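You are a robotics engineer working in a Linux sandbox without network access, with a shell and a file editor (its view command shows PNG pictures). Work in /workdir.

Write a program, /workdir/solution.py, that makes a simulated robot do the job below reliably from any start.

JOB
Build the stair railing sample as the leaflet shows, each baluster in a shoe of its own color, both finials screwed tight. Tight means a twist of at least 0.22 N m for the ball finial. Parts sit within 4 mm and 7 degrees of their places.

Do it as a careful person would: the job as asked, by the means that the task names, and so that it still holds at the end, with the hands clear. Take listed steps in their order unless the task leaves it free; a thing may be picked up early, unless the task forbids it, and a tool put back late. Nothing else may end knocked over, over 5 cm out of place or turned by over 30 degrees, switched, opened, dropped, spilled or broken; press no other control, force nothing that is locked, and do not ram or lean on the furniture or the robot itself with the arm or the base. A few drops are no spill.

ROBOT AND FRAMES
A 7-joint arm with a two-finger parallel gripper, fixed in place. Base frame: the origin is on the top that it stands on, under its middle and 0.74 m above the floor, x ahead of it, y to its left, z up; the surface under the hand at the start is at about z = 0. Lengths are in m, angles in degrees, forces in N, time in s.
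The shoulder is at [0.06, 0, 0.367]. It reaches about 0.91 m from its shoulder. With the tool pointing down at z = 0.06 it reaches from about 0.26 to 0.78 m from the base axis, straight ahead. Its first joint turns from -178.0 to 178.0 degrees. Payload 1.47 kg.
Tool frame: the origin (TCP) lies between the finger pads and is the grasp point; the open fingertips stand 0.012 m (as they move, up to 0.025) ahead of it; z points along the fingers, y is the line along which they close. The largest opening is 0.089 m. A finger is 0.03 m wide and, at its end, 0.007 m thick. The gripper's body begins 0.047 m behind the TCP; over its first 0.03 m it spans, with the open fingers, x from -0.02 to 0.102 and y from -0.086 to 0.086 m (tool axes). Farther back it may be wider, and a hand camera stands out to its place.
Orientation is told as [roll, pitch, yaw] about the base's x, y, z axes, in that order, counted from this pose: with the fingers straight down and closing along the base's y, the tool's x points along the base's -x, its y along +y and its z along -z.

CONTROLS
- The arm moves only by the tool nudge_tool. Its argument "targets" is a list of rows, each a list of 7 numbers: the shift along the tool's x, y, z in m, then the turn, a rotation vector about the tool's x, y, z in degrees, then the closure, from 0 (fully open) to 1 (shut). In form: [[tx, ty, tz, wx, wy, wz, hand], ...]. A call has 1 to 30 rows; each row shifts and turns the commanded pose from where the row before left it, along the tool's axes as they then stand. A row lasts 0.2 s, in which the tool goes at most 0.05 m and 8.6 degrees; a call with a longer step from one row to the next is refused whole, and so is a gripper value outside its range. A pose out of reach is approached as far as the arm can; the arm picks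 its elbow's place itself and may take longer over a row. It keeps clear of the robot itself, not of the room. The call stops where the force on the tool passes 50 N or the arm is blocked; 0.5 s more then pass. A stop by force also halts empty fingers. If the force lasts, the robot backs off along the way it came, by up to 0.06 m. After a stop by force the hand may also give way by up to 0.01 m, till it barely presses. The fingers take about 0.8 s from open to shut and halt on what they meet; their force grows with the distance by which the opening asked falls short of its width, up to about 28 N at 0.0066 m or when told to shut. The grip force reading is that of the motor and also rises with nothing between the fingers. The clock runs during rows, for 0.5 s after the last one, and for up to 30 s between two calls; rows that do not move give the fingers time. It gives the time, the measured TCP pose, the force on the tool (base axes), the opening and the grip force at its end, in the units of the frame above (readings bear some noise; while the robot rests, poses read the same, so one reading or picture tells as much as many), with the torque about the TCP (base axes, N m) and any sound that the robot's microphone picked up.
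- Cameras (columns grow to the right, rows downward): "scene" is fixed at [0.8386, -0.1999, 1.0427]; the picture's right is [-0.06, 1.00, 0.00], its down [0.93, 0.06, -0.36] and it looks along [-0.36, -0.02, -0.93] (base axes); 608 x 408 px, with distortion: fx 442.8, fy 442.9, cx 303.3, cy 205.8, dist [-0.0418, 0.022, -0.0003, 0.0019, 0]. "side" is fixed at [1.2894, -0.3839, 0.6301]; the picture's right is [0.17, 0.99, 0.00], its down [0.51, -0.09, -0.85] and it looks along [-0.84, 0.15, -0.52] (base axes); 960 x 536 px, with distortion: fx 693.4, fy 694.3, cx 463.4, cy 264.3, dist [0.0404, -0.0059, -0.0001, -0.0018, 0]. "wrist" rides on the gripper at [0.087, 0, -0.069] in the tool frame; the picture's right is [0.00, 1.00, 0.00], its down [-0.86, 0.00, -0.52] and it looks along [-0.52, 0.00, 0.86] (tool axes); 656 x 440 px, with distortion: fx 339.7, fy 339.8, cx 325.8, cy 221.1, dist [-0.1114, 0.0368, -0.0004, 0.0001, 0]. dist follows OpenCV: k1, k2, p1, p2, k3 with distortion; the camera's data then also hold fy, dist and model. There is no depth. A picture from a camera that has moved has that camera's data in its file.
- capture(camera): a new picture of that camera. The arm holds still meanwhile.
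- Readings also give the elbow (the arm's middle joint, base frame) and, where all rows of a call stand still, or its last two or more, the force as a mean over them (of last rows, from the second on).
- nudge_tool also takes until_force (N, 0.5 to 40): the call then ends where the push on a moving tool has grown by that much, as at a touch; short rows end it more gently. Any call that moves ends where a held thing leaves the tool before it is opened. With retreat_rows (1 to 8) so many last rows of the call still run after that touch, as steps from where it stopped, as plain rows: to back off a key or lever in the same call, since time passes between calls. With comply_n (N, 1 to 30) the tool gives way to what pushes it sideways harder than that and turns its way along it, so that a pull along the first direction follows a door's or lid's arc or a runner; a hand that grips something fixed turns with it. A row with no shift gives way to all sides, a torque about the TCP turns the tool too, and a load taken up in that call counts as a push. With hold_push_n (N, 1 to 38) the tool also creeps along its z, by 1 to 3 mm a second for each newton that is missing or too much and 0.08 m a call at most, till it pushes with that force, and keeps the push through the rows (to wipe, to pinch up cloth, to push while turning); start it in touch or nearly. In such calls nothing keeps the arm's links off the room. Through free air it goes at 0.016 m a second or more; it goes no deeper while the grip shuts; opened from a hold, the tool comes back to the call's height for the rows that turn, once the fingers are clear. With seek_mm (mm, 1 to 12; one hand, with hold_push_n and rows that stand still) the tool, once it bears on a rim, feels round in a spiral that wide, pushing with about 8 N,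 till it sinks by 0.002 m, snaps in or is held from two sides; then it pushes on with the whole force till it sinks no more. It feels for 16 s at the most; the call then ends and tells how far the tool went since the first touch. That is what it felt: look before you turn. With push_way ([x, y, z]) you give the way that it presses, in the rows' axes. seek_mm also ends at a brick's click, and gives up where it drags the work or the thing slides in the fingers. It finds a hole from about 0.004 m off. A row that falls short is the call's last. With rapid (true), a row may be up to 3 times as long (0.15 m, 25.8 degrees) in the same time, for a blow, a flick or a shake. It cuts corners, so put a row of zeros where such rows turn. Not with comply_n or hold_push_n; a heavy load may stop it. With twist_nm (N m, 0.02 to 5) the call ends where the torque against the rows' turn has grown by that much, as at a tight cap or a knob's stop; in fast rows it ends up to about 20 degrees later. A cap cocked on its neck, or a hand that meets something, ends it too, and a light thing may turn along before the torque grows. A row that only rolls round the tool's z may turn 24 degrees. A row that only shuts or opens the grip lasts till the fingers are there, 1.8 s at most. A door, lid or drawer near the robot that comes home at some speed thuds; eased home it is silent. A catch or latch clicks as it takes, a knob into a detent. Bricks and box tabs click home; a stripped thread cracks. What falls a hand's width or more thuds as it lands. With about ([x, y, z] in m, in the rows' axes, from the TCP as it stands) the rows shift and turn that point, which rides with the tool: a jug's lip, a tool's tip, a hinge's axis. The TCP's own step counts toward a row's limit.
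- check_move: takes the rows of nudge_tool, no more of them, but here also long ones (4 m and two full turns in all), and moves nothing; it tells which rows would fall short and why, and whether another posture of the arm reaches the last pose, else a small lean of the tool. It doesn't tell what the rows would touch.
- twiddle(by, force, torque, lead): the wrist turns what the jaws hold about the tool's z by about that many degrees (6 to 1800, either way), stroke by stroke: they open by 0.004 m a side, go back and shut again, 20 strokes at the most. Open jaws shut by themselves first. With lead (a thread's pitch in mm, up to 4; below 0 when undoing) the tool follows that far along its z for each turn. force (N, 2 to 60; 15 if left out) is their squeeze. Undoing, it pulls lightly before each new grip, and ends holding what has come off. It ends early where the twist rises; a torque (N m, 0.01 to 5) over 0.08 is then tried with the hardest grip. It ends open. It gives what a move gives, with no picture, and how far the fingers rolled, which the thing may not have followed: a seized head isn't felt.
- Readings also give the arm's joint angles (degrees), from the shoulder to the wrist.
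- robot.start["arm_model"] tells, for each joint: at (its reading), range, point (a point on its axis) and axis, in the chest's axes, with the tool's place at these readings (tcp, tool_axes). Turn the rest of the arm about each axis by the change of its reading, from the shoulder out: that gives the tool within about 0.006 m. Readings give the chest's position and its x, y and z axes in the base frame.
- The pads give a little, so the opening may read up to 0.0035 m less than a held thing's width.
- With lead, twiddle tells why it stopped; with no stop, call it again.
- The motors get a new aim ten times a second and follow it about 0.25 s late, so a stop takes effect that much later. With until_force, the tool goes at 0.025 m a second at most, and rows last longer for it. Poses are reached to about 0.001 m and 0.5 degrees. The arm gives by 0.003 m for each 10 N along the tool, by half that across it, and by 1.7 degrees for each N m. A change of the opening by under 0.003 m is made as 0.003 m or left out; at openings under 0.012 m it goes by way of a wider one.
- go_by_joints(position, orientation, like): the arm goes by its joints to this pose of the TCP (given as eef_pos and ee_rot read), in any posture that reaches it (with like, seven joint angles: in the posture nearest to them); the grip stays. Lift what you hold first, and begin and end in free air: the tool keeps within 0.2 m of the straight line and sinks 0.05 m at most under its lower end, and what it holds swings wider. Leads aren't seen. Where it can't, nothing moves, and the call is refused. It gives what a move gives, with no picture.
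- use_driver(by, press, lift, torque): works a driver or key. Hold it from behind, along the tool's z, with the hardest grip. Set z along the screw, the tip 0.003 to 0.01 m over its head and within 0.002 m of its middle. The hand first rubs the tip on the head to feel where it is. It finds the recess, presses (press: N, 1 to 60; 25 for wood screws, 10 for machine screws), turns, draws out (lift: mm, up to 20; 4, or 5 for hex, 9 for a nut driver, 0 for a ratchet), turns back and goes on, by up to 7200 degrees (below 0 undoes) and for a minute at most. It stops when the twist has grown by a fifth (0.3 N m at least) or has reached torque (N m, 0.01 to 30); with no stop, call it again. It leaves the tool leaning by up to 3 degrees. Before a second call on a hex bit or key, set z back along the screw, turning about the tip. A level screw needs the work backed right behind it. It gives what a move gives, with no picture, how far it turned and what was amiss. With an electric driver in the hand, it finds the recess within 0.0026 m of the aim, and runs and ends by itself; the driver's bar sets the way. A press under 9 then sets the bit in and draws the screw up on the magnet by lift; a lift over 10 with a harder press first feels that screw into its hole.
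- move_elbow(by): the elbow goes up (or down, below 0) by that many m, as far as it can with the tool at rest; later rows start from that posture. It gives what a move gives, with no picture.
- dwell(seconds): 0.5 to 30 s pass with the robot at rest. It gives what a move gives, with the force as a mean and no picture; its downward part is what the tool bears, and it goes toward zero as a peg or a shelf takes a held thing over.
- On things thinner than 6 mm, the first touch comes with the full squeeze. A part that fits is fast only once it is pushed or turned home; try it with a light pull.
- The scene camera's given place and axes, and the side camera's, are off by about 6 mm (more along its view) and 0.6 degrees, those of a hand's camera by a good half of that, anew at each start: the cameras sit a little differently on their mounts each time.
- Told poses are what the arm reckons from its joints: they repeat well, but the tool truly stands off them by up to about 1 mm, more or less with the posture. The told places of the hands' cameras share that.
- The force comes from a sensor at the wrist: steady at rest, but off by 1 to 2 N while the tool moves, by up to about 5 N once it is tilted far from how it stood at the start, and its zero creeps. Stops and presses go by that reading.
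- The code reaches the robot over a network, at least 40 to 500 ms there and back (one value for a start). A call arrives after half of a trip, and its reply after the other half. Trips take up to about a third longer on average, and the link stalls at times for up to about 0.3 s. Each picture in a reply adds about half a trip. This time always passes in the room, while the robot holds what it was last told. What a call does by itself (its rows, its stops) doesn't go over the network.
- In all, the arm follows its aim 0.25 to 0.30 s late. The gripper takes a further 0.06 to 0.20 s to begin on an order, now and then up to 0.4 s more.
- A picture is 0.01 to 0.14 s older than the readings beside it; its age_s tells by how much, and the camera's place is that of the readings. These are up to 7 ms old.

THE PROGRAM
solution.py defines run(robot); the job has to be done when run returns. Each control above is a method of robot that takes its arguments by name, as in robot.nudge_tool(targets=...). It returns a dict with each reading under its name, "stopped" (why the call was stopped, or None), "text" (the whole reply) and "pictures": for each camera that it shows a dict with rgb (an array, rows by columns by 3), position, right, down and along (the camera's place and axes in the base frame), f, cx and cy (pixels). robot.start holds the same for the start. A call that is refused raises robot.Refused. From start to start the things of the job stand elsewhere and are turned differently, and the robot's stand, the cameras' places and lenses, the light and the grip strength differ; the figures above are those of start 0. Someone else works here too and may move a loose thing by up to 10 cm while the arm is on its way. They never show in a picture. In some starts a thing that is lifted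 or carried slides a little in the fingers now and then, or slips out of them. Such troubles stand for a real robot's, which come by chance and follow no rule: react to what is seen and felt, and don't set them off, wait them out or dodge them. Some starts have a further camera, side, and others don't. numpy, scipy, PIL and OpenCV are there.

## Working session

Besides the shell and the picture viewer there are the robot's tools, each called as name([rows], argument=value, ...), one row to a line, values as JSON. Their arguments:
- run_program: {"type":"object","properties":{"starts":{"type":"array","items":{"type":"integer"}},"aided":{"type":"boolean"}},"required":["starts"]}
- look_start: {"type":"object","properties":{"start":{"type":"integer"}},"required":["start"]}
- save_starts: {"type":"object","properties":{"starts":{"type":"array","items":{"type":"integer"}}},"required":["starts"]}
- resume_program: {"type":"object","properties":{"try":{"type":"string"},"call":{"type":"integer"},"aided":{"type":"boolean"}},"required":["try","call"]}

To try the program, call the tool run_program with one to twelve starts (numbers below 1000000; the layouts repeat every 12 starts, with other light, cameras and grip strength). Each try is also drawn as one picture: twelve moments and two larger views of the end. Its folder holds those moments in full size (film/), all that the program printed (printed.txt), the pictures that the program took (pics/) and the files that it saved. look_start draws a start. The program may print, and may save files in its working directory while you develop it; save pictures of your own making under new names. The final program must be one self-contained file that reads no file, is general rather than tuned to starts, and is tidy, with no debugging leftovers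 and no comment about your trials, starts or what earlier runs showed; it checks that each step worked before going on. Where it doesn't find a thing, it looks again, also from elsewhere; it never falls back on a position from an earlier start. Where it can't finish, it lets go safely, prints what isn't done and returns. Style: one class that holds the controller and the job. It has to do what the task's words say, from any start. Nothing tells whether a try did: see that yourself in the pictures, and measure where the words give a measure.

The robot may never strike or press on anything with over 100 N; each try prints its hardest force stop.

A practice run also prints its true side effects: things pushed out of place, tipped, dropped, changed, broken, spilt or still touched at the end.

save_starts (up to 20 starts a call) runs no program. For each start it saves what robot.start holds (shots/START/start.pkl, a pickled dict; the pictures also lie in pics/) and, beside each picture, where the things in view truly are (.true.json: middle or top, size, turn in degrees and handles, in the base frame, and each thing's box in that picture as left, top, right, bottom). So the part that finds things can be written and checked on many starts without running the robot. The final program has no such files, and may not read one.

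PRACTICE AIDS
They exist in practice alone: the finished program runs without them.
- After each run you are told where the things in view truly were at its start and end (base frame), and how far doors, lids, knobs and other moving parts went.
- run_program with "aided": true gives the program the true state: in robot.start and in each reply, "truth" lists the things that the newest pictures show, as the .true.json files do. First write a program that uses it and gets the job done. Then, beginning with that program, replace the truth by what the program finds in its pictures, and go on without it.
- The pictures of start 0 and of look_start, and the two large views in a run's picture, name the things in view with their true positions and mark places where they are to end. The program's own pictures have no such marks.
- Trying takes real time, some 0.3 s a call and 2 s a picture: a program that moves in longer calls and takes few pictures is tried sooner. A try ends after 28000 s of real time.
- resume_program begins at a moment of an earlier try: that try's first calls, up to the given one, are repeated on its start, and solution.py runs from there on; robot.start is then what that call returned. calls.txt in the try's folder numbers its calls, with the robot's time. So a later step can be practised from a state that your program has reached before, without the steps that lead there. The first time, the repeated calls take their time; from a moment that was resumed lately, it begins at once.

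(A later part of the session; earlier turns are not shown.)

```bash
cd /workdir/dev && cat parts/40_plan.py
```

```text
# ---------------------------------------------------------------- grips and ways

def covered(grips, width, points):
    """For each grip, the share of these points on a thing's side that the pads cover."""
    side = carry(inv(grips), points)
    return ((np.abs(side[..., 0]) < 0.0155) & (side[..., 2] < fingertip(width))).mean(1)


def shoe_grips():
    """Grips on two of a shoe's straight sides; the more of a side the pads cover, the better."""
    pitch, depth, across = grid(np.arange(-176, 181, 8), np.arange(-0.006, 0.0121, 0.001), [-0.008, 0, 0.008]).T
    grips = shift(z=0.00625) @ DOWN @ turn(1, pitch) @ shift(across, 0, depth - fingertip(SHOE_WIDTH))
    cover = covered(grips, SHOE_WIDTH, grid(np.linspace(-0.014, 0.014, 15), [0], np.linspace(0.0005, 0.012, 12)))
    good = cover > 0.2
    return grips[good], 4 * (1 - cover[good]), pitch[good]


def bar_grips():
    """Grips on a baluster's plain upper end, from which the hand camera can sight along the bar."""
    pitch, along, depth = grid(np.arange(-40, 41, 5), [0.052, 0.058, 0.064], np.arange(-0.004, 0.0141, 0.002)).T
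    grips = shift(z=along) @ turn(1, -90) @ turn(1, -pitch) @ shift(z=depth - fingertip(BAR_WIDTH))
    cost = np.abs(pitch - 20) / 8 + 3 * (pitch < 15) + 100 * np.abs(along - 0.058) + 150 * (0.014 - depth)
    return grips, cost, pitch


def rail_grips():
    pitch, along = grid(np.arange(-40, 41, 10), [0, -0.015, 0.015, -0.03, 0.03]).T
    lowest = 0.005 + 0.0155 * np.abs(np.sin(np.radians(pitch)))
    grips = shift(along, 0, lowest) @ DOWN @ turn(1, pitch) @ shift(z=-fingertip(RAIL_WIDTH))
    return grips, np.abs(pitch) / 20 + 60 * np.abs(along), pitch + along


def finial_grips(pitches):
    pitch, depth = grid(pitches, np.arange(0.006, 0.0231, 0.002)).T
    grips = shift(z=BALL_CENTRE - 0.004 * (pitch != 0)) @ DOWN @ turn(1, pitch) @ shift(z=depth - fingertip(0.036))
    return grips, 150 * (0.023 - depth) + (pitch > 0), pitch


def rest_grips():
    """Grips on one of the rest's two battens."""
    pitch, along, side = grid(np.arange(-45, 46, 15), np.arange(-0.104, 0.105, 0.0104), [-0.055, 0.055]).T
    lowest = np.where(np.abs(np.abs(along) - 0.05) < 0.02, 0.006, 0.0025) + 0.0155 * np.abs(np.sin(np.radians(pitch)))
    grips = shift(along, side, lowest) @ DOWN @ turn(1, pitch) @ shift(z=-fingertip(0.014))
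    cover = covered(grips, 0.014, grid(np.arange(-0.097, 0.0971, 0.001), [0], np.linspace(0, 0.0105, 12)))
    good = cover > 0.03
    return grips[good], (0.2 / np.maximum(cover, 0.03) + 20 * np.abs(along))[good], np.flatnonzero(good)


def top_presses(kind, alongs, across, height):
    """Tool poses with the parted fingertips just above a thing's top, lined up with its length."""
    pitch, along, side = grid(np.arange(-45, 46, 15), alongs, across).T
    lowest = height + 0.003 + 0.0155 * np.abs(np.sin(np.radians(pitch)))
    grips = (shift(along, side, lowest) @ turn(2, 90) @ DOWN @ turn(1, pitch)
             @ shift(z=-fingertip(WIDTH[kind] + PLAY)))
    return grips, np.abs(pitch) / 20 + 40 * np.abs(along), np.arange(len(grips))


# For each kind: its width between the fingers, and how far above its place it is lined up.
WIDTH = {"shoe": SHOE_WIDTH, "twisted": BAR_WIDTH, "knuckle": BAR_WIDTH, "rail": RAIL_WIDTH, "finial": 0.036,
         "rest": 0.014, "tread": 0.05}
RISE = {"shoe": 0.015, "twisted": 0.05, "knuckle": 0.05, "rail": 0.05, "finial": 0.025}
PLAY = 0.016
# The grips for putting a part in its place, for only moving it, and for sliding a thing on the table.
GRIPS = {"shoe": shoe_grips(), "twisted": bar_grips(), "knuckle": bar_grips(), "rail": rail_grips(),
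         "finial": finial_grips([0])}
MOVING_GRIPS = {**GRIPS, "finial": finial_grips(np.arange(-120, 121, 5))}
SLIDING_GRIPS = {"rest": rest_grips(), "rail": top_presses("rail", [0, -0.03, 0.03], [0], RAIL_HEIGHT)}


def backed_off(tools, distances):
    """For each tool pose, the poses that lie these distances behind it."""
    return tools[..., None, :, :] @ shift(z=-np.asarray(distances))


def empty_path(tools):
    """The open hand's way out from a grip."""
    return backed_off(tools, [0, 0.025, 0.05, 0.075])


def loaded_path(tools, rise):
    """The hand's way out from a grip with the thing: up, then back."""
    return np.concatenate([tools[..., None, :, :], backed_off(shift(z=rise) @ tools, [0, 0.03, 0.06])], -3)


def ways(paths, things, load, keep=30):
    """Postures in which the arm runs freely along each path of tool poses.

    Returns the path's index, the posture at the path's end, and a cost for cramped postures.
    """
    index, joints = postures(paths[:, 0])
    cost = np.zeros(len(index))
    for step in range(paths.shape[1]):
        if not len(index):
            break
        joints, there = follow(joints, paths[index, step], 4 if step else 1)
        links = forward(joints)[1]
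        room, margin = arm_clearance(links, things, load), np.degrees(joint_margin(joints))
        agility = np.linalg.svd(jacobian(links), compute_uv=False)[:, -1]
        cost = np.maximum(cost, 100 * np.maximum(0.04 - room, 0) + np.maximum(25 - margin, 0) / 8
                          + 0.15 / np.maximum(agility, 1e-3))
        good = np.flatnonzero(there & (room > 0.008) & (margin > 5) & (agility > 0.02))
        if not step:
            good = good[np.lexsort((cost[good], index[good]))]
            good = good[np.arange(len(good)) - np.searchsorted(index[good], index[good]) < keep]
        index, joints, cost = index[good], joints[good], cost[good]
    return index, joints, cost


def travel(a, b):
    """Cost of going between postures."""
    return norm((a - b) * [1, 1, 0.8, 0.8, 0.5, 0.5, 0.3], axis=-1)


def route(start, goal, room, rng):
    """Postures between which straight joint moves keep clear; room(postures) gives the clearance."""
    ends = np.array([start, goal])
    spare = np.minimum(room(ends) - 0.002, 0.7 * room(ends))

    def advance(a, b):
        """The posture up to which the straight way from a to b is clear."""
        line = np.linspace(a, b, 2 + int(np.abs(a - b).max() / 0.012))
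        clear = room(line) > np.minimum(0.025, (spare + 0.06 * travel(line[:, None], ends)).min(1))
        return b if clear.all() else line[int(0.8 * np.argmin(clear))]

    def grow(tree, target):
        branch = min(tree, key=lambda stops: travel(stops[-1], target))
        tree.append(branch + [advance(branch[-1], target)])
        return tree[-1]

    def shorten(stops):
        if len(stops) == 1:
            return []
        farthest = next(k for k in range(len(stops) - 1, 0, -1) if k == 1 or advance(stops[0], stops[k]) is stops[k])
        return [stops[farthest]] + shorten(stops[farthest:])

    if advance(start, goal) is goal:
        return [goal]
    trees, raised = ([[start]], [[goal]]), ends
    for attempt in range(900):
        if attempt < 10:
            raised = follow(raised, shift(z=0.025) @ forward(raised)[0])[0]
            target = raised[attempt % 2]
        else:
            guesses = start + rng.random((60, 1)) * (goal - start) + min(0.15 + attempt / 150, 1.5) * rng.normal(size=(60, 7))
            target = guesses[np.argmax((room(guesses) > 0.028) & (joint_margin(guesses) > 0.1))]
        one = grow(trees[attempt % 2], np.clip(target, *(JOINT_RANGE + [0.05, -0.05]).T))
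        other = grow(trees[1 - attempt % 2], one[-1])
        if other[-1] is one[-1]:
            return shorten((one + other[-2::-1])[::-1 if attempt % 2 else 1])
    return None


def near_chord(start, goal):
    """Whether the tool stays near the straight line in a straight joint move."""
    track = forward(np.linspace(start, goal, 13))[0][:, :3, 3]
    bulge = norm(track - np.linspace(track[0], track[-1], 13), axis=1).max()
    return bulge < 0.1 and track[:, 2].min() > track[[0, -1], 2].min() - 0.025 and np.abs(goal - start).max() < 2
```

```bash
cd /workdir/dev && cat parts/50_vision.py
```

```text
# ---------------------------------------------------------------- what the things look like

def loft(rings, sides=4, x=0.0, y=0.0):
    """A surface through rings (half length, half width, height[, twist]) listed up the outside."""
    rings = np.array([(*ring, 0)[:4] for ring in rings], float)
    angle = (np.arange(sides + 1) + 0.5) * 2 * np.pi / sides
    corners = np.c_[np.cos(angle), np.sin(angle)] * (np.sqrt(2) if sides == 4 else 1)
    return carry(shift(x, y, rings[:, 2]) @ turn(2, rings[:, 3]),
                 np.dstack([corners * rings[:, None, :2], np.zeros((len(rings), sides + 1))]))


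def even(*rings):
    """Rings as long as they are wide, from (half width, height) in mm."""
    return [(half / 1000, half / 1000, z / 1000, *wind) for half, z, *wind in rings]


def rounded(half_x, half_y, z, radius, angles):
    return [(half_x - radius * (1 - np.cos(a)), half_y - radius * (1 - np.cos(a)), z + radius * np.sin(a))
            for a in np.radians(angles)]


def sampled(colored, plain, spacing):
    """Edge points with the normals of both faces, points of the colored faces, and all triangles.

    The spacing (mm, for each axis) is wider along a long thing, so that its ends count as much as its sides.
    """
    edges, triangles = [], []
    for mesh in colored + plain:
        a, b, c, d = mesh[:-1, :-1], mesh[:-1, 1:], mesh[1:, 1:], mesh[1:, :-1]
        normals = unit(np.cross(c - a, d - b))
        triangles.append(np.concatenate([np.stack(t, 2).reshape(-1, 3, 3) for t in ((a, b, c), (a, c, d))]))
        for crease in ((a[1:], b[1:], normals[:-1], normals[1:]), (a, d, np.roll(normals, 1, 1), normals)):
            for start, end, one, other in np.stack(crease, 2).reshape(-1, 4, 3):
                count = int(np.ceil(norm(1000 * (end - start) / spacing) - 0.3)) if one @ other < 0.9995 else 0
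                edges += [(start + (end - start) * (k + 1) / (count + 1), one, other) for k in range(count)]
    rng = np.random.default_rng(0)
    skin = np.concatenate(triangles[:len(colored)])
    areas = np.cross(skin[:, 1] - skin[:, 0], skin[:, 2] - skin[:, 0])
    picks = rng.choice(len(skin), 160, p=norm(areas, axis=1) / norm(areas, axis=1).sum())
    faces = np.einsum("nk,nkd->nd", rng.dirichlet([2, 2, 2], len(picks)), skin[picks])
    return SimpleNamespace(edges=rng.permutation(np.array(edges)), faces=np.stack([faces, unit(areas[picks])], 1),
                           triangles=np.concatenate(triangles))


def build_shapes():
    arc = np.linspace(0, 90, 5)
    slab = [(0.175, 0.055, 0.004)] + rounded(0.175, 0.055, 0.025, 0.005, arc) + [(0.17, 0.02, TREAD_TOP)]
    pockets = [loft(even((27, 30), (15.5, 30), (15.5, 27), (6.6, 27), (6.6, 10)), x=x) for x in POCKETS]
    posts = [loft(rings, sides, x) for x in (-POST_X, POST_X) for rings, sides in (
        (even((20, 65), (20, 155), (19, 156), (0, 156)), 4), (even((4, 156), (4, 194)), 16))]
    shoe = even((6.6, 0), (15, 0), (15, 12.5), (10.5, 20), (8.5, 20), (6.6, 18), (6.6, 0), (15, 0))
    twisted = even((0, -78, -180), (6, -78, -180), *[(6, z, 4.5 * z) for z in np.arange(-40, 41, 2.5)],
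                   (6, 78, 180), (0, 78, 180))
    half = [(11.5, 4.5), (6.5, 12.5), (8.2, 15), (8.2, 19), (6, 22), (6, 78), (0, 78)]
    knuckle = even(*[(w, -z) for w, z in half[::-1]], *half)
    rail = ([(0.165, 0, 0)] + rounded(0.17, 0.024, 0.005, 0.005, arc - 90)
            + rounded(0.17, 0.024, 0.023, 0.005, arc) + [(0.165, 0.006, RAIL_HEIGHT)])
    bores = [loft(even((7, 28), (4.6, 28), (4.6, 0), (7, 0)), 12, x) for x in (-POST_X, POST_X)]
    ball = [(18 * np.cos(a), 29 + 18 * np.sin(a)) for a in np.radians(np.linspace(-54, 90, 13))]
    finial = even((0, 0), (17, 0), (17, 10.5), *ball)
    battens = [loft([(0.1, 0.007, 0), (0.1, 0.007, 0.011), (0.1, 0, 0.011)], y=y) for y in (-0.055, 0.055)]
    ties = [loft([(0.006, 0.048, 0), (0.006, 0.048, 0.004), (0, 0.048, 0.004)], x=x) for x in (-0.05, 0.05)]
    board = carry(shift(0, -0.029, 0.1325) @ turn(0, 63),
                  loft([(0.21, 0.1485, -0.003), (0.21, 0.1485, 0), (0.19, 0.13, 0)]))
    top = loft([(*TABLE_HALF, -0.002), (*TABLE_HALF, 0), (*(TABLE_HALF - 0.1), 0)])
    return {"tread": sampled([loft(slab)], pockets + posts, 5), "shoe": sampled([loft(shoe)], [], 2.5),
            "twisted": sampled([loft(twisted)], [], (1.6, 1.6, 4)),
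            "knuckle": sampled([loft(knuckle)], [], (1.6, 1.6, 4)),
            "rail": sampled([loft(rail)], bores, (14, 2, 3)), "finial": sampled([loft(finial, 24)], [], 5),
            "rest": sampled(battens + ties, [], (7, 4, 4)), "leaflet": sampled([board], [], 15),
            "table": sampled([top], [], 20)}


SHAPES = build_shapes()

# How each thing can lie on a flat top, the degrees through which its heading ranges, and how unusual that is.
RESTING = {
    "leaflet": [(shift(), 70, 0)], "tread": [(shift(), 180, 0)], "rest": [(shift(), 180, 0)],
    "rail": [(shift(), 180, 0)],
    "shoe": [(shift(), 90, 0), (shift(z=SHOE_HEIGHT) @ turn(0, 180), 90, 0.15),
             (shift(0, 0.008, 0.015) @ turn(0, 90), 360, 0.15)],
    "twisted": [(shift(z=0.018) @ turn(0, 90), 180, 0), (shift(z=0.0085) @ turn(0, 90), 180, 0.1)],
    "knuckle": [(shift(z=0.018) @ turn(0, 90), 180, 0), (shift(z=0.0115) @ turn(0, 90), 180, 0.1)],
    "finial": [(shift(0, 0.024, 0.017) @ turn(0, 88), 360, 0), (shift(), 1, 0.05)],
}


# ---------------------------------------------------------------- pictures

def tints(rgb, cast=None):
    """Log red/green, log green/blue and log brightness, counted from the grey of the table."""
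    light = np.log(cv2.GaussianBlur(rgb.astype(np.float32), (0, 0), 0.7) + 6)
    tint = np.dstack([light[..., 0] - light[..., 1], light[..., 1] - light[..., 2], light.mean(2)])
    pixels = cv2.blur(tint, (9, 9))[::4, ::4].reshape(-1, 3)
    pixels = pixels[pixels[:, 2] > np.median(pixels[:, 2]) - 0.45]
    warmth = pixels[:, 0] + pixels[:, 1]
    grey = np.median(pixels[warmth < np.percentile(warmth, 20)], 0)
    if cast is not None:
        grey[:2] = cast
    return tint - grey, grey[:2]


def ramp(value, low, high):
    return np.clip((value - low) / (high - low), 0, 1)


def color_map(view, name):
    """How much each pixel looks like this thing, from 0 to 1."""
    color = name.split()[0] if name.split()[0] in COLORS + ("table", "leaflet") else "wood"
    if color not in view.colors:
        view.colors[color] = color_share(view.tint, color)
    return view.colors[color]


def color_share(tint, color):
    red, yellow, light = np.moveaxis(tint, 2, 0)
    strength, hue = np.hypot(red, yellow), np.degrees(np.arctan2(yellow, red))
    vivid = ramp(strength, 0.2, 0.32)
    if color == "black":
        return ramp(light, -0.5, -0.9) * ramp(strength, 0.3, 0.2)
    if color == "silver":
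        ground = cv2.morphologyEx(cv2.blur(light, (5, 5)), cv2.MORPH_OPEN, np.ones((45, 45)))
        return ramp(strength, 0.22, 0.12) * ramp(light, -0.8, -0.5) * (0.45 + 0.55 * ramp(light - ground, 0.08, 0.25))
    if color == "gold":
        return vivid * ramp(hue, 60, 68)
    if color == "copper":
        return vivid * ramp(hue, 49, 43)
    if color == "table":
        return ramp(red + yellow, 0.15, 0.07) * ramp(np.abs(light), 0.6, 0.4)
    if color == "leaflet":
        print_marks = ramp(np.abs(light - cv2.blur(light, (5, 5))), 0.025, 0.06)
        return np.maximum(ramp(cv2.blur(print_marks, (11, 11)), 0.05, 0.3) * ramp(light, -0.3, 0), ramp(light, 0.2, 0.5))
    return ramp(strength, 0.16, 0.28) * ramp(hue, 42, 47) * ramp(hue, 68, 62)


def whole_picture(rgb):
    return np.pad(np.ones(np.subtract(rgb.shape[:2], 2), np.uint8), 1)


def make_view(picture, blockers, mount=np.eye(4), cast=None):
    """A picture with its camera, its edge maps, and a mask without the robot (spheres in the base frame)."""
    rgb = cv2.GaussianBlur(picture["rgb"].astype(np.float32), (0, 0), 0.6)
    dx, dy = (cv2.Sobel(rgb, cv2.CV_32F, *order, scale=1 / 8) for order in ((1, 0), (0, 1)))
    xx, xy, yy = (dx * dx).mean(2), (dx * dy).mean(2), (dy * dy).mean(2)
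    view = SimpleNamespace(
        rgb=rgb, grain=cv2.GaussianBlur(np.dstack([xx - yy, 2 * xy]) / (xx + yy + 12)[..., None], (0, 0), 0.8),
        camera=pose(np.array([picture[axis] for axis in ("right", "down", "along")]).T, picture["position"]) @ mount,
        focal=np.array([picture["f"], picture.get("fy", picture["f"])]), colors={},
        centre=np.array([picture["cx"], picture["cy"]]), dist=picture.get("dist", [0] * 5), open=whole_picture(rgb))
    view.tint, view.cast = tints(picture["rgb"], cast)
    for *middle, radius in blockers:
        depth = (middle - view.camera[:3, 3]) @ view.camera[:3, 2]
        if depth > radius + 0.01:
            ball = project(view, middle + radius * unit(grid(*[[-1, -0.4, 0.4, 1]] * 3)))
            cv2.fillConvexPoly(view.open, cv2.convexHull(np.int32(ball)), 0)
    view.open = cv2.erode(view.open, np.ones((7, 7), np.uint8))
    return view


def project(view, points, camera=None):
    camera = view.camera if camera is None else camera
    local = (points - camera[:3, 3]) @ camera[:3, :3]
    depth = np.maximum(local[..., 2], 1e-4)
    x, y = np.clip(local[..., 0] / depth, -1.6, 1.6), np.clip(local[..., 1] / depth, -1.6, 1.6)
    k1, k2, p1, p2, k3 = view.dist
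    r2 = x * x + y * y
    stretch = 1 + r2 * (k1 + r2 * (k2 + r2 * k3)) + 2 * (p1 * y + p2 * x)
    return np.stack([x * stretch + p2 * r2, y * stretch + p1 * r2], -1) * view.focal + view.centre


def read(image, pixels):
    return image[np.clip(pixels[..., 1] + 0.5, 0, image.shape[0] - 1).astype(int),
                 np.clip(pixels[..., 0] + 0.5, 0, image.shape[1] - 1).astype(int)]


def hidden(eyes, points, solids):
    """Whether a solid stands between eye and point."""
    points, eyes = np.broadcast_arrays(points, eyes)
    starts, ways = np.float32(points.reshape(-1, 3).T), np.float32((eyes - points).reshape(-1, 3).T)
    blocked = np.zeros(starts.shape[1], bool)
    for frame, half, radius in zip(np.float32(solids[0]), np.float32(solids[1]), np.float32(solids[2])):
        pace = 1 / (frame[:3, :3].T @ ways + 1e-9)
        middle, spread = frame[:3, :3].T @ (frame[:3, 3:] - starts) * pace, (half + 0.8 * radius)[:, None] * abs(pace)
        enter, leave = (middle - spread).max(0), (middle + spread).min(0)
        blocked |= (enter < leave) & (leave > 0.015) & (enter < 1)
    return blocked.reshape(points.shape[:-1])


def self_hidden(shape, eye, points):
    """Whether a thing's own surface hides points of it, all in its frame."""
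    corner, one, other = shape.triangles[:, 0], *np.moveaxis(shape.triangles[:, 1:] - shape.triangles[:, :1], 1, 0)
    rays, start = unit(points - eye), eye - corner
    scale = rays @ np.cross(other, one).T
    scale[np.abs(scale) < 1e-14] = 1e-14
    u, v = rays @ np.cross(other, start).T / scale, rays @ np.cross(start, one).T / scale
    reach = (other * np.cross(start, one)).sum(1) / scale
    short = (reach > 0) & (reach < norm(points - eye, axis=1)[:, None] - 0.004)
    return ((u > 0) & (v > 0) & (u + v < 1) & short).any(1)


def outline(edges, eyes):
    """For each eye: which edges show, which of them are silhouettes, and the way across each."""
    point, one, other = edges[:, 0], edges[:, 1], edges[:, 2]
    sight = unit(eyes[..., None, :] - point)
    front, behind = dot(sight, one) > 0, dot(sight, other) > 0
    sharp, outward = dot(one, other) < 0.9, one + other
    across = np.cross(np.where(sharp[:, None], np.cross(one, other), np.cross(sight, outward)), sight)
    across = unit(across) * np.where(dot(across, outward) < 0, -1, 1)[..., None]
    return (front != behind) | (sharp & front), front != behind, across


def thinned(shape, count):
    """The shape with so few samples that about this many edge points show at once."""
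    showing = outline(shape.edges, np.array([0.11, 0.23, 0.4]))[0].mean()
    return SimpleNamespace(edges=shape.edges[:int(count / showing)], faces=shape.faces[:count])


def in_view(view, points, solids):
    """The pixels of these points, and whether each of them shows."""
    pixels = project(view, points)
    return pixels, read(view.open, pixels) * (solids is None or ~hidden(view.camera[:3, 3], points, solids))


def ripple(view, frames, solids):
    """For each pose of a twisted bar: how much of the shading along it follows the twist, and the points seen."""
    along = np.arange(-0.0375, 0.04, 0.005)
    side = unit(np.cross(frames[:, :3, 2], frames[:, :3, 3] - view.camera[:3, 3]))[:, None]
    lines = np.stack([carry(frames, along[:, None] * EZ) + off * side for off in (-0.005, -0.002, 0.002, 0.005)], 1)
    pixels, seen = in_view(view, lines, solids)
    light, count = read(view.tint[..., 2], pixels) * seen, seen.sum(2)
    light = light - seen * (light.sum(2) / np.maximum(count, 1))[..., None]
    wave = 2 * np.abs(light @ np.exp(2j * np.pi * along / TWIST_PERIOD)) ** 2 / np.maximum(count, 12)
    return count, (wave.sum(1) / ((light ** 2).sum((1, 2)) + 0.06))[:, None]


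def evidence(view, name, frames, shape, solids):
    """For each pose: sums and counts for edges that agree, color inside and outside, a twist, and edges in view."""
    color, eyes = color_map(view, name), carry(inv(frames), view.camera[None, :3, 3])[:, 0]
    shown, rim, across = outline(shape.edges, eyes)
    (at, seen), (spots, lit) = (in_view(view, carry(frames, part[:, 0]), solids) for part in (shape.edges, shape.faces))
    normal = unit(project(view, carry(frames, shape.edges[:, 0] + 1e-4 * across)) - at)
    seen, lit = seen * shown, lit * (dot(eyes[:, None] - shape.faces[:, 0], shape.faces[:, 1]) > 0)
    pattern = ripple(view, frames, solids) if kind_of(name) == "twisted" else (lit, 0)
    grain, (nx, ny) = read(view.grain, at), np.moveaxis(normal, -1, 0)
    aligned = grain[..., 0] * (nx * nx - ny * ny) + grain[..., 1] * 2 * nx * ny
    return np.array([((weights * values).sum(1), weights.sum(1)) for weights, values in (
        (seen, aligned), (lit, read(color, spots)), (seen * rim, read(color, at + 4 * normal)), pattern, (shown, seen))])


def agreement(views, name, frames, shapes, solids):
    """For each pose of a thing: how well it explains the pictures (about 1.5 if it does), and its share in view."""
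    sums, share = np.zeros((5, 2, len(frames))), np.zeros(len(frames))
    for view, shape in zip(views, shapes):
        size, middles = np.array(view.open.shape[::-1]), frames[:, :3, 3]
        inside = np.flatnonzero((np.abs(project(view, middles) - size / 2) < size * (0.75 if len(frames) > 1 else 9)).all(1))
        for part in np.array_split(inside, len(inside) // 500 + 1):
            found = evidence(view, name, frames[part], shape, solids)
            sums[..., part] += found / np.maximum(norm(middles[part] - view.camera[:3, 3], axis=1), 0.2) ** 2
            share[part] = np.maximum(share[part], found[4, 0] / (found[4, 1] + 1))
    edges, inner, outer, pattern, _ = sums[:, 0] / (sums[:, 1] + 5)
    agreed = 1.5 * edges + inner - 0.7 * outer
    if kind_of(name) == "twisted":
        agreed = agreed * ramp(pattern, 0.05, 0.55) + 0.5 * pattern
    return agreed, share


def likeness(agreed, share):
    """An agreement counts in full only for a thing that is mostly in view."""
    return agreed * np.minimum(share / 0.7, 1)


def search(score, spots, lying, step, degrees):
    """The pose that scores best, from each way of lying at each spot, narrowed down in rounds."""
    places, lying = np.repeat(spots, len(lying), 0), np.tile(lying, (len(spots), 1, 1))
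    scores = score(pose(None, places) @ lying, 30)
    rng = np.random.default_rng(0)
    for keep, reach in ((150, 0.5), (40, 0.35), (20, 0.2), (10, 0.1)):
        best = np.repeat(np.argsort(-scores)[:keep], 10)
        jitter = reach * rng.normal(size=(len(best), 3)) * (np.arange(len(best)) % 10 > 0)[:, None]
        places, lying = places[best] + jitter * [step, step, 0], turn(2, degrees * jitter[:, 2]) @ lying[best]
        scores = score(pose(None, places) @ lying, 100)
    best = np.argmax(scores)
    return pose(None, places[best]) @ lying[best]


def find_table(views):
    """The table's frame, with y towards the wall: grey ends at its front and ends, and goes on at its back."""
    half_x, half_y = TABLE_HALF
    rim = np.array([(x, -half_y, 0, 0, -1, 0) for x in np.linspace(-0.55, 0.55, 12)]
                   + [(side * half_x, y, 0, side, 0, 0) for side in (-1, 1) for y in np.linspace(-0.3, 0.2, 6)])
    back = np.array([(x, half_y + 0.06, 0) for x in np.linspace(-0.55, 0.55, 12)])

    def score(frames, count):
        total = 0
        for view in views:
            grey = (color_map(view, "table") - 0.5) * view.open
            for width in (0.05,) if count < 50 else (0.008, 0.025, 0.06):
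                inner, outer = (read(grey, project(view, carry(frames, rim[:, :3] + way * rim[:, 3:])))
                                for way in (-width, width))
                total = total + np.minimum(inner, -outer).sum(1) + 0.3 * (inner - outer).sum(1)
            total = total + 0.3 * read(grey, project(view, carry(frames, back))).sum(1)
        return total

    spots = np.c_[grid(*[np.arange(-0.7, 0.71, 0.05)] * 2), np.zeros(29 * 29)]
    return search(score, spots, turn(2, np.arange(0, 360, 6)), 0.05, 6)


def edge_offsets(view, at, normal, reach):
    """How far along its normal each point lies from a strong edge nearby, and that edge's weight."""
    steps = np.arange(-reach - 1, reach + 1.01, 0.25)
    lines = np.float32([(at + side * normal[:, ::-1] * [-1, 1])[:, None] + steps[:, None] * normal[:, None]
                        for side in (-0.7, 0, 0.7)])
    profile = np.mean([cv2.remap(view.rgb, line[..., 0], line[..., 1], cv2.INTER_CUBIC) for line in lines], 0)
    slope, steps = norm(profile[:, 4:] - profile[:, :-4], axis=2), steps[3:-3]
    before, here, after = slope[:, :-2], slope[:, 1:-1], slope[:, 2:]
    peaks = np.where((here >= before) & (here >= after), here, 0)
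    best = np.arange(len(at)), (np.sqrt(peaks) * np.exp(-0.5 * (steps / reach) ** 2)).argmax(1)
    bend = np.minimum(before[best] - 2 * here[best] + after[best], -1e-6)
    return steps[best[1]] + 0.25 * np.clip(0.5 * (before[best] - after[best]) / bend, -1, 1), ramp(peaks[best], 3, 15)


def fit(views, name, frame, about, slack, solids, mount_slack=np.zeros(6), reaches=(5, 3, 2, 1.5, 1.5)):
    """Lays a thing's edges on those in the pictures.

    The thing may shift along and turn about the axes of `about` by some `slack`, and the camera
    on its mount by some `mount_slack`. Returns the thing's pose and the mount's correction.
    """
    shape, scale, values = SHAPES[kind_of(name)], np.r_[slack, mount_slack], np.zeros(12)

    def poses(values):
        return about @ twist(values[:6] * scale[:6]) @ inv(about) @ frame, twist(values[6:] * scale[6:])

    for reach in reaches:
        now, mount = poses(values)
        rows, offsets, weights = [np.eye(12)], [-values], [np.ones(12)]
        for view in views:
            camera = view.camera @ mount
            eye = carry(inv(now), camera[None, :3, 3])[0]
            shown, _, across = outline(shape.edges, eye)
            points, across = shape.edges[shown, 0], across[shown]
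            at = project(view, carry(now, points), camera)
            normal = unit(project(view, carry(now, points + 1e-4 * across), camera) - at)
            good = (read(view.open, at + reach * normal) * read(view.open, at - reach * normal) > 0)
            good &= ~hidden(camera[:3, 3], carry(now, points), solids) & ~self_hidden(shape, eye, points)
            if not good.any():
                continue
            points, at, normal = points[good], at[good], normal[good]
            moved = [poses(values + 1e-3 * change) for change in np.eye(12)]
            rows.append(np.stack([((project(view, carry(thing, points), view.camera @ seat) - at) * normal).sum(1)
                                  for thing, seat in moved], 1) * 1e3)
            offset, weight = edge_offsets(view, at, normal, reach)
            offsets.append(offset)
            weights.append(weight)
        rows, offsets, weights = np.vstack(rows), np.concatenate(offsets), np.concatenate(weights)
        change = np.zeros(12)
        for tolerance in reach * np.array([1, 0.6, 0.4, 0.3, 0.3]):
            trust = weights / (1 + ((offsets - rows @ change) / tolerance) ** 2)
            trust[:12] = 1
            change = np.linalg.solve(rows.T * trust @ rows, rows.T * trust @ offsets)
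        values = values + change
    return poses(values)


# For each kind: the spacing of the search, the height of its colored middle, and that patch's radius.
SEARCH = {"leaflet": (0.02, 0.13, 0.1), "tread": (0.012, 0.03, 0.045),
          "rail": (0.012, 0.025, 0.02), "rest": (0.008, 0.01, 0.065), "twisted": (0.006, 0.018, 0.006),
          "knuckle": (0.006, 0.018, 0.008), "shoe": (0.005, 0.012, 0.012), "finial": (0.006, 0.018, 0.014)}
# How far a fit may shift and turn a thing that lies on a top, is held, or is seen from close by.
ON_TOP = np.array([0.004, 0.004, 0, 0, 0, 0.06])
IN_HAND = np.array([0.002, 0.0005, 0.002, 0.005, 0.03, 0.005])
CLOSE_BY = np.array([0.003, 0.003, 0.001, 0.003, 0.003, 0.02])


def middle_of(name, frame):
    return pose(None, carry(frame, SOLIDS[kind_of(name)][:1, :3])[0])


def match(views, name, frame, solids):
    """The agreement and share in view of a thing in one pose, without the parts that it hides itself."""
    shape, shapes = SHAPES[kind_of(name)], []
    for view in views:
        eye = carry(inv(frame), view.camera[None, :3, 3])[0]
        edges = shape.edges[outline(shape.edges, eye)[0]]
        shapes.append(SimpleNamespace(edges=edges[~self_hidden(shape, eye, edges[:, 0])],
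                                      faces=shape.faces[~self_hidden(shape, eye, shape.faces[:, 0])]))
    return np.ravel(agreement(views, name, frame[None], shapes, solids))


def uncovered(view, solids):
    """The view without the parts that these solids cover."""
    mask = view.open.copy()
    for frame, half, radius in zip(*solids):
        corners = carry(frame, grid(*[np.linspace(-1, 1, 4)] * 3) * (half + 0.8 * radius))
        corners = corners[(corners - view.camera[:3, 3]) @ view.camera[:3, 2] > 0.03]
        if len(corners):
            cv2.fillConvexPoly(mask, cv2.convexHull(np.int32(project(view, corners))), 0)
    return SimpleNamespace(**{**vars(view), "open": mask})


def detect(views, name, spots, solids, restings):
    """Seeks a thing, lying in one of these ways, at the spots that show its color. Returns likeness and pose."""
    kind, masked = kind_of(name), [uncovered(view, solids) for view in views]
    step, height, radius = SEARCH[kind]
    patch = np.c_[radius * grid(*[np.linspace(-0.8, 0.8, 5)] * 2), np.full(25, height)]
    if len(spots) > 300:
        colored, seen = np.zeros((2, len(spots)))
        for view in masked:
            pixels = project(view, spots[:, None] + patch)
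            shown = read(view.open, pixels)
            colored, seen = colored + (read(color_map(view, name), pixels) * shown).sum(1), seen + shown.sum(1)
        share = colored / (seen + 5)
        spots = spots[np.argsort(-share)[:min((share > 0.1).sum(), 1500 if kind == "shoe" else 500)]]
    else:
        masked = views
    shapes = {count: [thinned(SHAPES[kind], count)] * len(views) for count in (30, 100)}
    degrees = min(np.degrees(1.3 * step / np.abs(shapes[30][0].faces[:, 0]).max()), 20)
    core = thing_spheres(kind, np.eye(4))

    def score(frames, count):
        if count == 30:
            return likeness(*agreement(masked, name, frames, shapes[count], None))
        overlapping = clearance(frames, core, solids, 0) < -0.005
        return likeness(*agreement(views, name, frames, shapes[count], solids)) - overlapping

    found = [(0, None)]
    for resting, span, doubt in restings if len(spots) else ():
        frame = search(score, spots, turn(2, np.arange(-span / 2, span / 2, degrees)) @ resting, step, degrees)
        frame = fit(views, name, frame, middle_of(name, frame), ON_TOP * step / 0.006, solids)[0]
        found.append((likeness(*match(views, name, frame, solids)) - doubt, frame))
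    return max(found, key=lambda one: one[0])


def detect_held(view, name, frame, tool, solids):
    """Where a held thing shows, which was last at this frame but may have slid or swung between the fingers."""
    views = [SimpleNamespace(**{**vars(view), "open": whole_picture(view.rgb)})]
    return fit(views, name, frame, tool, IN_HAND, solids)[0]
```

```bash
cd /workdir/dev && cat parts/60_control.py parts/65_find.py
```

```text
# ---------------------------------------------------------------- the controller and the job

SURE, SEEN, LIKELY = 1.2, 0.7, 0.45    # likenesses: beyond doubt, enough from close by, worth a closer look
EASY = 14                              # the cost up to which a grip is used as it is
TIGHT = 0.33                           # N m, well above the twist that the job asks for
STILL = np.zeros(6)
# For each kind: from how far above its place it is lowered by feel, and how far above it counts as seated.
SEATS = {"shoe": (0.006, 0.0013), "twisted": (0.041, 0.004), "knuckle": (0.041, 0.004), "rail": (0.043, 0.0025),
         "finial": (0.015, 0.0093)}
# For each kind: the ways in which it may be set down on the table, the best first.
STAGES = {kind: [RESTING[kind][way][0] for way in ways] for kind, ways in (
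    ("shoe", (0, 2)), ("twisted", (1,)), ("knuckle", (1,)), ("rail", (0,)), ("finial", (1, 0)))}


class RailingBuilder:
    """Keeps track of the things, drives the arm among them, and builds the railing step by step.

    A step that does not work raises RuntimeError; the job then gets clear, looks again and repeats it.
    """

    def __init__(self, robot):
        self.robot = robot
        self.rng = np.random.default_rng(0)
        self.things = {"stand": np.eye(4)}
        self.placed, self.rest_stops = [], []
        self.held, self.hold, self.sighted = None, None, None
        self.views, self.cells, self.unseen = [], None, None
        self.closure = 0.0
        self.mount, self.mount_doubt, self.cast = np.eye(4), 0.005, None
        self.note(robot.start)
        self.view = self.wrist_view(robot.start["pictures"]["wrist"])
        self.eye = inv(self.tool) @ self.view.camera

    # ------------------------------------------------------------ moving

    def note(self, reply):
        """Takes in the readings of a reply. Returns why the call was stopped, if it was."""
        self.opening, self.joints = reply["opening"], np.radians(reply["joint angles"])
        self.tool = pose(Rotation.from_euler("xyz", reply["ee_rot"], degrees=True).as_matrix() @ DOWN[:3, :3],
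                         reply["eef_pos"])
        return reply["stopped"]

    def nudge(self, rows, **options):
        return self.note(self.robot.nudge_tool(
            targets=[[*map(float, row), float(self.closure)] for row in rows], **options))

    def glide(self, *targets, pace=0.02, **options):
        """Straight moves of the tool through these poses. Returns why the arm stopped, if it did."""
        rows, here = [], self.tool
        for target in targets:
            distance, angle = gap(here, target)
            count = int(max(distance / pace, angle / (250 * pace))) + 1
            frames = [blend(here, target, k / count) for k in range(count + 1)]
            rows += [untwist(inv(a) @ b) * [1, 1, 1, *[180 / np.pi] * 3] for a, b in zip(frames, frames[1:])]
            here = target
        rows += [] if options else [STILL]
        for start in range(0, len(rows), 30):
            stopped = self.nudge(rows[start:start + 30], **options)
            if stopped:
                return stopped
        return None

    def settle(self, target):
        """Brings the tool to a pose nearby, as exactly as the arm can."""
        for share in (1, 0.7, 0.6):
            distance, angle = gap(self.tool, target)
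            if (distance > 0.0005 or angle > 0.3) and self.glide(blend(self.tool, target, share), pace=0.015):
                raise RuntimeError("the arm was stopped")
        if gap(self.tool, target)[0] > 0.003:
            raise RuntimeError("the arm fell short")

    def press(self, force, rows, **options):
        """Lets the tool creep downwards till it pushes with this force."""
        self.nudge([STILL] * rows, hold_push_n=force, push_way=(-self.tool[2, :3]).tolist(), **options)

    def slipped(self):
        return self.held and self.opening < WIDTH[kind_of(self.held)] - 0.007

    def set_opening(self, opening):
        closure = float(np.clip(1 - opening / FULL_OPENING, 0, 1))
        if abs(closure - self.closure) > 0.005:
            self.closure = closure
            self.nudge([STILL])

    def others(self, *names):
        return {name: frame for name, frame in self.things.items() if name not in names}

    def load(self):
        """The spheres of the hand and of what it holds."""
        hand = hand_spheres(self.opening)
        return np.vstack([hand, thing_spheres(kind_of(self.held), self.hold)]) if self.held else hand

    def go(self, goal):
        """Goes to a posture by a clear way, and keeps what it holds over the table where it can."""
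        load, solids, table = self.load(), solids_of(self.things), inv(self.things["table"])

        def room(joints, over_table):
            tools, links = forward(joints)
            least = np.minimum(clearance(tools, load, solids), arm_clearance(links, self.things, load))
            least = np.minimum(least, 0.45 * (tools[:, 2, :3] @ load[:, :3].T + tools[:, 2, 3:] - load[:, 3]).min(1))
            inside = (TABLE_HALF - np.abs((table @ tools)[:, :2, 3])).min(1)
            return np.minimum(least, inside) if over_table else least

        for over_table in (True, False) if self.held else (False,):
            stops = route(self.joints, goal, lambda joints: room(joints, over_table), self.rng)
            if stops:
                break
        else:
            raise RuntimeError("there is no clear way")
        for start, end in zip([self.joints] + stops, stops):
            if self.swing(start, end):
                raise RuntimeError("the arm was stopped on its way")
        self.nudge([STILL])

    def swing(self, start, end):
        """A straight joint move, in halves where it is too curved for one call. Returns why it stopped."""
        tool, middle = forward(end)[0], (start + end) / 2
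        if near_chord(start, end):
            angles = Rotation.from_matrix(tool[:3, :3] @ DOWN[:3, :3].T).as_euler("xyz", degrees=True)
            try:
                return self.note(self.robot.go_by_joints(
                    position=tool[:3, 3].tolist(), orientation=angles.tolist(), like=np.degrees(end).tolist()))
            except self.robot.Refused:
                if np.abs(end - start).max() < 0.25:
                    return self.glide(forward(middle)[0], tool)
        return self.swing(start, middle) or self.swing(middle, end)

    # ------------------------------------------------------------ seeing

    def hand_outline(self, margin):
        hand = hand_spheres(self.opening)
        return np.c_[carry(self.tool, hand[:, :3]), hand[:, 3] + margin]

    def wrist_view(self, picture):
        return make_view(picture, self.hand_outline(self.mount_doubt), self.mount, self.cast)

    def room_view(self, picture):
        links = forward(self.joints)[1]
        arm = [(*carry(links[int(link)], np.array([middle]))[0], radius) for link, *middle, radius in ARM]
        return make_view(picture, np.vstack([self.hand_outline(0.01), arm, thing_spheres("stand", np.eye(4))]))

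    def capture(self):
        self.view = self.wrist_view(self.robot.capture(camera="wrist")["pictures"]["wrist"])
        return self.view

    def screens(self, *names):
        """The solids that may hide these things."""
        things = self.others("table", *names)
        if self.held in names:
            side = shift(0, WIDTH[kind_of(self.held)] / 2, fingertip(self.opening))
            things.update({"left finger": self.tool @ side, "right finger": self.tool @ turn(2, 180) @ side})
        elif self.held:
            things[self.held] = self.tool @ self.hold
        return solids_of(things)

    def in_sight(self, cameras, points, solids):
        """Which points each of these places of the hand camera would show."""
        frame = cv2.erode(self.view.open, np.ones((41, 41), np.uint8))
        sight = points - cameras[:, None, :3, 3]
        pixels = project(self.view, carry(inv(cameras), points), np.eye(4))
        return ((read(frame, pixels) > 0) & (dot(sight, sight) < 0.56 ** 2) & (unit(sight)[..., 2] < -0.55)
                & ~hidden(cameras[:, None, :3, 3], points, solids))

    def look(self, points, weights, distance, names=(), unlike=()):
        """Takes a picture from a place nearby that shows the most of these points, unlike earlier views."""
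        count = 500
        targets = points[self.rng.choice(len(points), count, p=weights / weights.sum())]
        if np.ptp(points, axis=0).max() < distance:
            targets[:] = np.average(points, 0, weights)
        azimuth, roll = self.rng.uniform(0, 360, (2, count))
        cameras = (pose(None, targets) @ turn(2, azimuth) @ turn(1, 180 - self.rng.uniform(0, 50, count))
                   @ turn(2, roll) @ turn(0, -6) @ shift(z=-distance * self.rng.uniform(0.9, 1.3, count)))
        tools = cameras @ inv(self.eye)
        free = clearance(tools, self.load(), solids_of(self.things)) > 0.025
        cameras, tools = cameras[free], tools[free]
        shown = self.in_sight(cameras, points, self.screens(*names)) @ weights
        cost = 12 * (1 - shown / shown.max(initial=1e-9))
        for view in unlike:
            cost += 2 * np.maximum(np.einsum("nij,ij->n", cameras[:, :3, :3], view.camera[:3, :3]) - 1, 0)
        for batch in np.array_split(np.argsort(cost), 4):
            index, joints, strain = ways(tools[batch, None], self.things, self.load(), 100)
            if len(index):
                self.go(joints[np.argmin(cost[batch[index]] + strain + 1.5 * travel(joints, self.joints))])
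                return self.capture()
        raise RuntimeError("there is no place to look from")

    def look_at(self, name, frame, unlike=()):
        points = carry(frame, SHAPES[kind_of(name)].faces[:40, 0])
        return self.look(points, np.ones(40), max(0.2, 1.1 * norm(np.ptp(points, axis=0))), [name], unlike)

    def refit(self, name, frame, slack):
        """Fits a thing to the latest picture. Returns its agreement, its share in view and its pose."""
        solids = self.screens(name)
        frame = fit([self.view], name, frame, middle_of(name, frame), slack, solids, reaches=(7, 4, 3, 2, 1.5, 1.5))[0]
        return *match([self.view], name, frame, solids), frame

    def set_frame(self, name, frame):
        """Notes where a thing is; the parts that are built in follow the tread."""
        self.things[name] = frame
        if "tread" in self.things:
            self.things.update({part: self.things["tread"] @ PLACES[part] for part in self.placed})

    # ------------------------------------------------------------ finding

    def spots(self, step, margin, *names):
        """Places on the table, this far from its edges, where nothing else is known to be."""
        cells = grid(*[np.arange(margin - half, half - margin, step) for half in TABLE_HALF])
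        spots = carry(self.things["table"], np.c_[cells, np.zeros(len(cells))]) * [1, 1, 0]
        for box in zip(*solids_of(self.others("table", "rest", *names))):
            spots = spots[box_distance(spots + 0.012 * EZ, *box) > 0.006]
        return spots

    def search_anew(self, centre, spread):
        """Drops the pictures taken so far, and expects what is sought within about this spread of a place."""
        cells = self.spots(0.03, 0.03, "tread", *self.placed) + 0.015 * EZ
        if "tread" in self.things:
            cells[(np.abs(carry(inv(self.things["tread"]), cells)) < SOLIDS["tread"][0, 3:6] + EZ).all(1), 2] = 0.04
        self.views, self.cells = [], cells[norm(cells[:, :2] - SHOULDER[:2], axis=1) < 0.92]
        self.unseen = 1 / (1 + (norm(self.cells[:, :2] - centre[:2], axis=1) / spread) ** 4)

    def scan(self):
        """Adds a picture of the part of the table that has been seen the least."""
        self.views.append(self.look(self.cells, self.unseen, 0.38))
        self.unseen[self.in_sight(self.view.camera[None], self.cells, self.screens())[0]] *= 0.03

    def guess(self, name, views, spots, ways):
        """The likeness and pose of a thing at the best of these spots, lying in one of its commonest ways."""
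        kind, solids, found = kind_of(name), self.screens(name), (0, None)
        if name in BARS and "rest" in self.things:
            across = carry(self.things["rest"], grid(np.arange(-0.09, 0.091, 0.006), [-0.008, 0, 0.008], [0]))
            across = across[norm(across[:, None] - spots[::5], axis=2).min(1, initial=1) < 0.02]
            found = detect(views, name, across, solids, [(turn(2, heading(self.things["rest"])) @ RESTING[kind][0][0], 20, 0)])
        if found[0] < SURE:
            facing = turn(2, heading(self.things["table"]))
            restings = [(facing @ frame, span, doubt) for frame, span, doubt in RESTING[kind][:ways]]
            found = max(found, detect(views, name, spots, solids, restings), key=lambda one: one[0])
        return found

    def find(self, name, ways=1):
        """Seeks a thing in the pictures so far, and looks again from nearer or elsewhere till it is sure."""
        step = SEARCH[kind_of(name)][0]
        spots = self.spots(step, 0.02, name)
        if ways > 1 and name in PLACES:
            top = grid(np.arange(-0.12, 0.121, step), np.arange(-0.05, 0.051, step), [TREAD_TOP])
            spots = np.vstack([spots, carry(self.things["tread"], top)])
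        for attempt in range(10):
            if attempt or not self.views:
                self.scan()
            score, frame = self.guess(name, self.views[-12:], spots, ways + attempt // 2)
            self.trace("guess", name, score, frame if frame is None else frame[:3, 3])
            if score > LIKELY and (score < SURE or ways > 1):
                near = norm(spots[:, :2] - frame[:2, 3], axis=1) < 4 * step
                self.views.append(self.look_at(name, frame, self.views[-1:]))
                score, frame = self.guess(name, [self.view], spots[near], 3)
                self.trace("close", name, score, frame if frame is None else frame[:3, 3])
                spots = spots[~near] if score < LIKELY else spots
            if score > SEEN:
                return self.set_frame(name, frame)
        raise RuntimeError(f"the {name} is not to be found")

    def lose(self, name, place):
        """Forgets a thing that is no longer where it was; the search for it will begin around a place."""
        self.things.pop(name, None)
        self.search_anew(place, 0.12)

    def calibrate(self):
        """Learns from views of the tread how the hand camera sits on its mount, and its color cast."""
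        tread, views = self.things["tread"], []
        points = carry(tread, grid(np.linspace(-0.11, 0.11, 8), [-0.05, 0, 0.05], [TREAD_TOP + 0.002]))
        for _ in range(4):
            views.append(self.look(points, np.ones(len(points)), 0.24, unlike=views))
        self.views += views
        self.things["tread"], change = fit(self.views, "tread", tread, tread, ON_TOP, self.screens("tread"),
                                           [0.004] * 3 + [0.008] * 3, (10, 7, 5, 3, 2, 1.5, 1.5))
        self.mount, self.eye, self.mount_doubt = self.mount @ change, self.eye @ change, 0.002
        self.cast = np.median([view.cast for view in self.views], 0)
        for view in self.views:
            view.tint[..., :2] += view.cast - self.cast
            view.camera, view.colors = view.camera @ change, {}
        self.trace("calibrated", untwist(self.mount), match(views, "tread", self.things["tread"], self.screens("tread"))[0])

    def survey(self):
        """Finds the table and all that is on it. Till the tread's posts are known, the hand stays above them."""
        scene = self.room_view(self.robot.start["pictures"]["scene"])
        table = find_table([scene]) @ shift(y=-0.035)
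        self.things["table"] = shift(z=STUD_TOP) @ table
        self.search_anew(table[:3, 3], 2.0)
        self.views = [scene]
        self.find("leaflet")
        self.views = [self.view]
        for _ in range(3):
            self.scan()
        self.find("tread")
        self.things["table"] = table
        self.calibrate()
        for _ in range(2):
            self.scan()
        table = find_table(self.views + [scene])
        table = fit(self.views, "table", table, table, [0.02, 0.02, 0, 0, 0, 0.03], self.screens(),
                    reaches=(20, 12, 7, 4, 2, 2))[0]
        self.things["table"] = table @ shift(y=-0.012)
        self.find_missing(1)

    def find_missing(self, ways):
        """Finds the things whose places are not known, the plainest ones first."""
        for name in ["tread", "rail", "gold bar", "copper bar", "rest", "black bar", "silver bar", *SHOES, *FINIALS]:
            if name not in self.things and name != self.held:
                self.find(name, ways)
```

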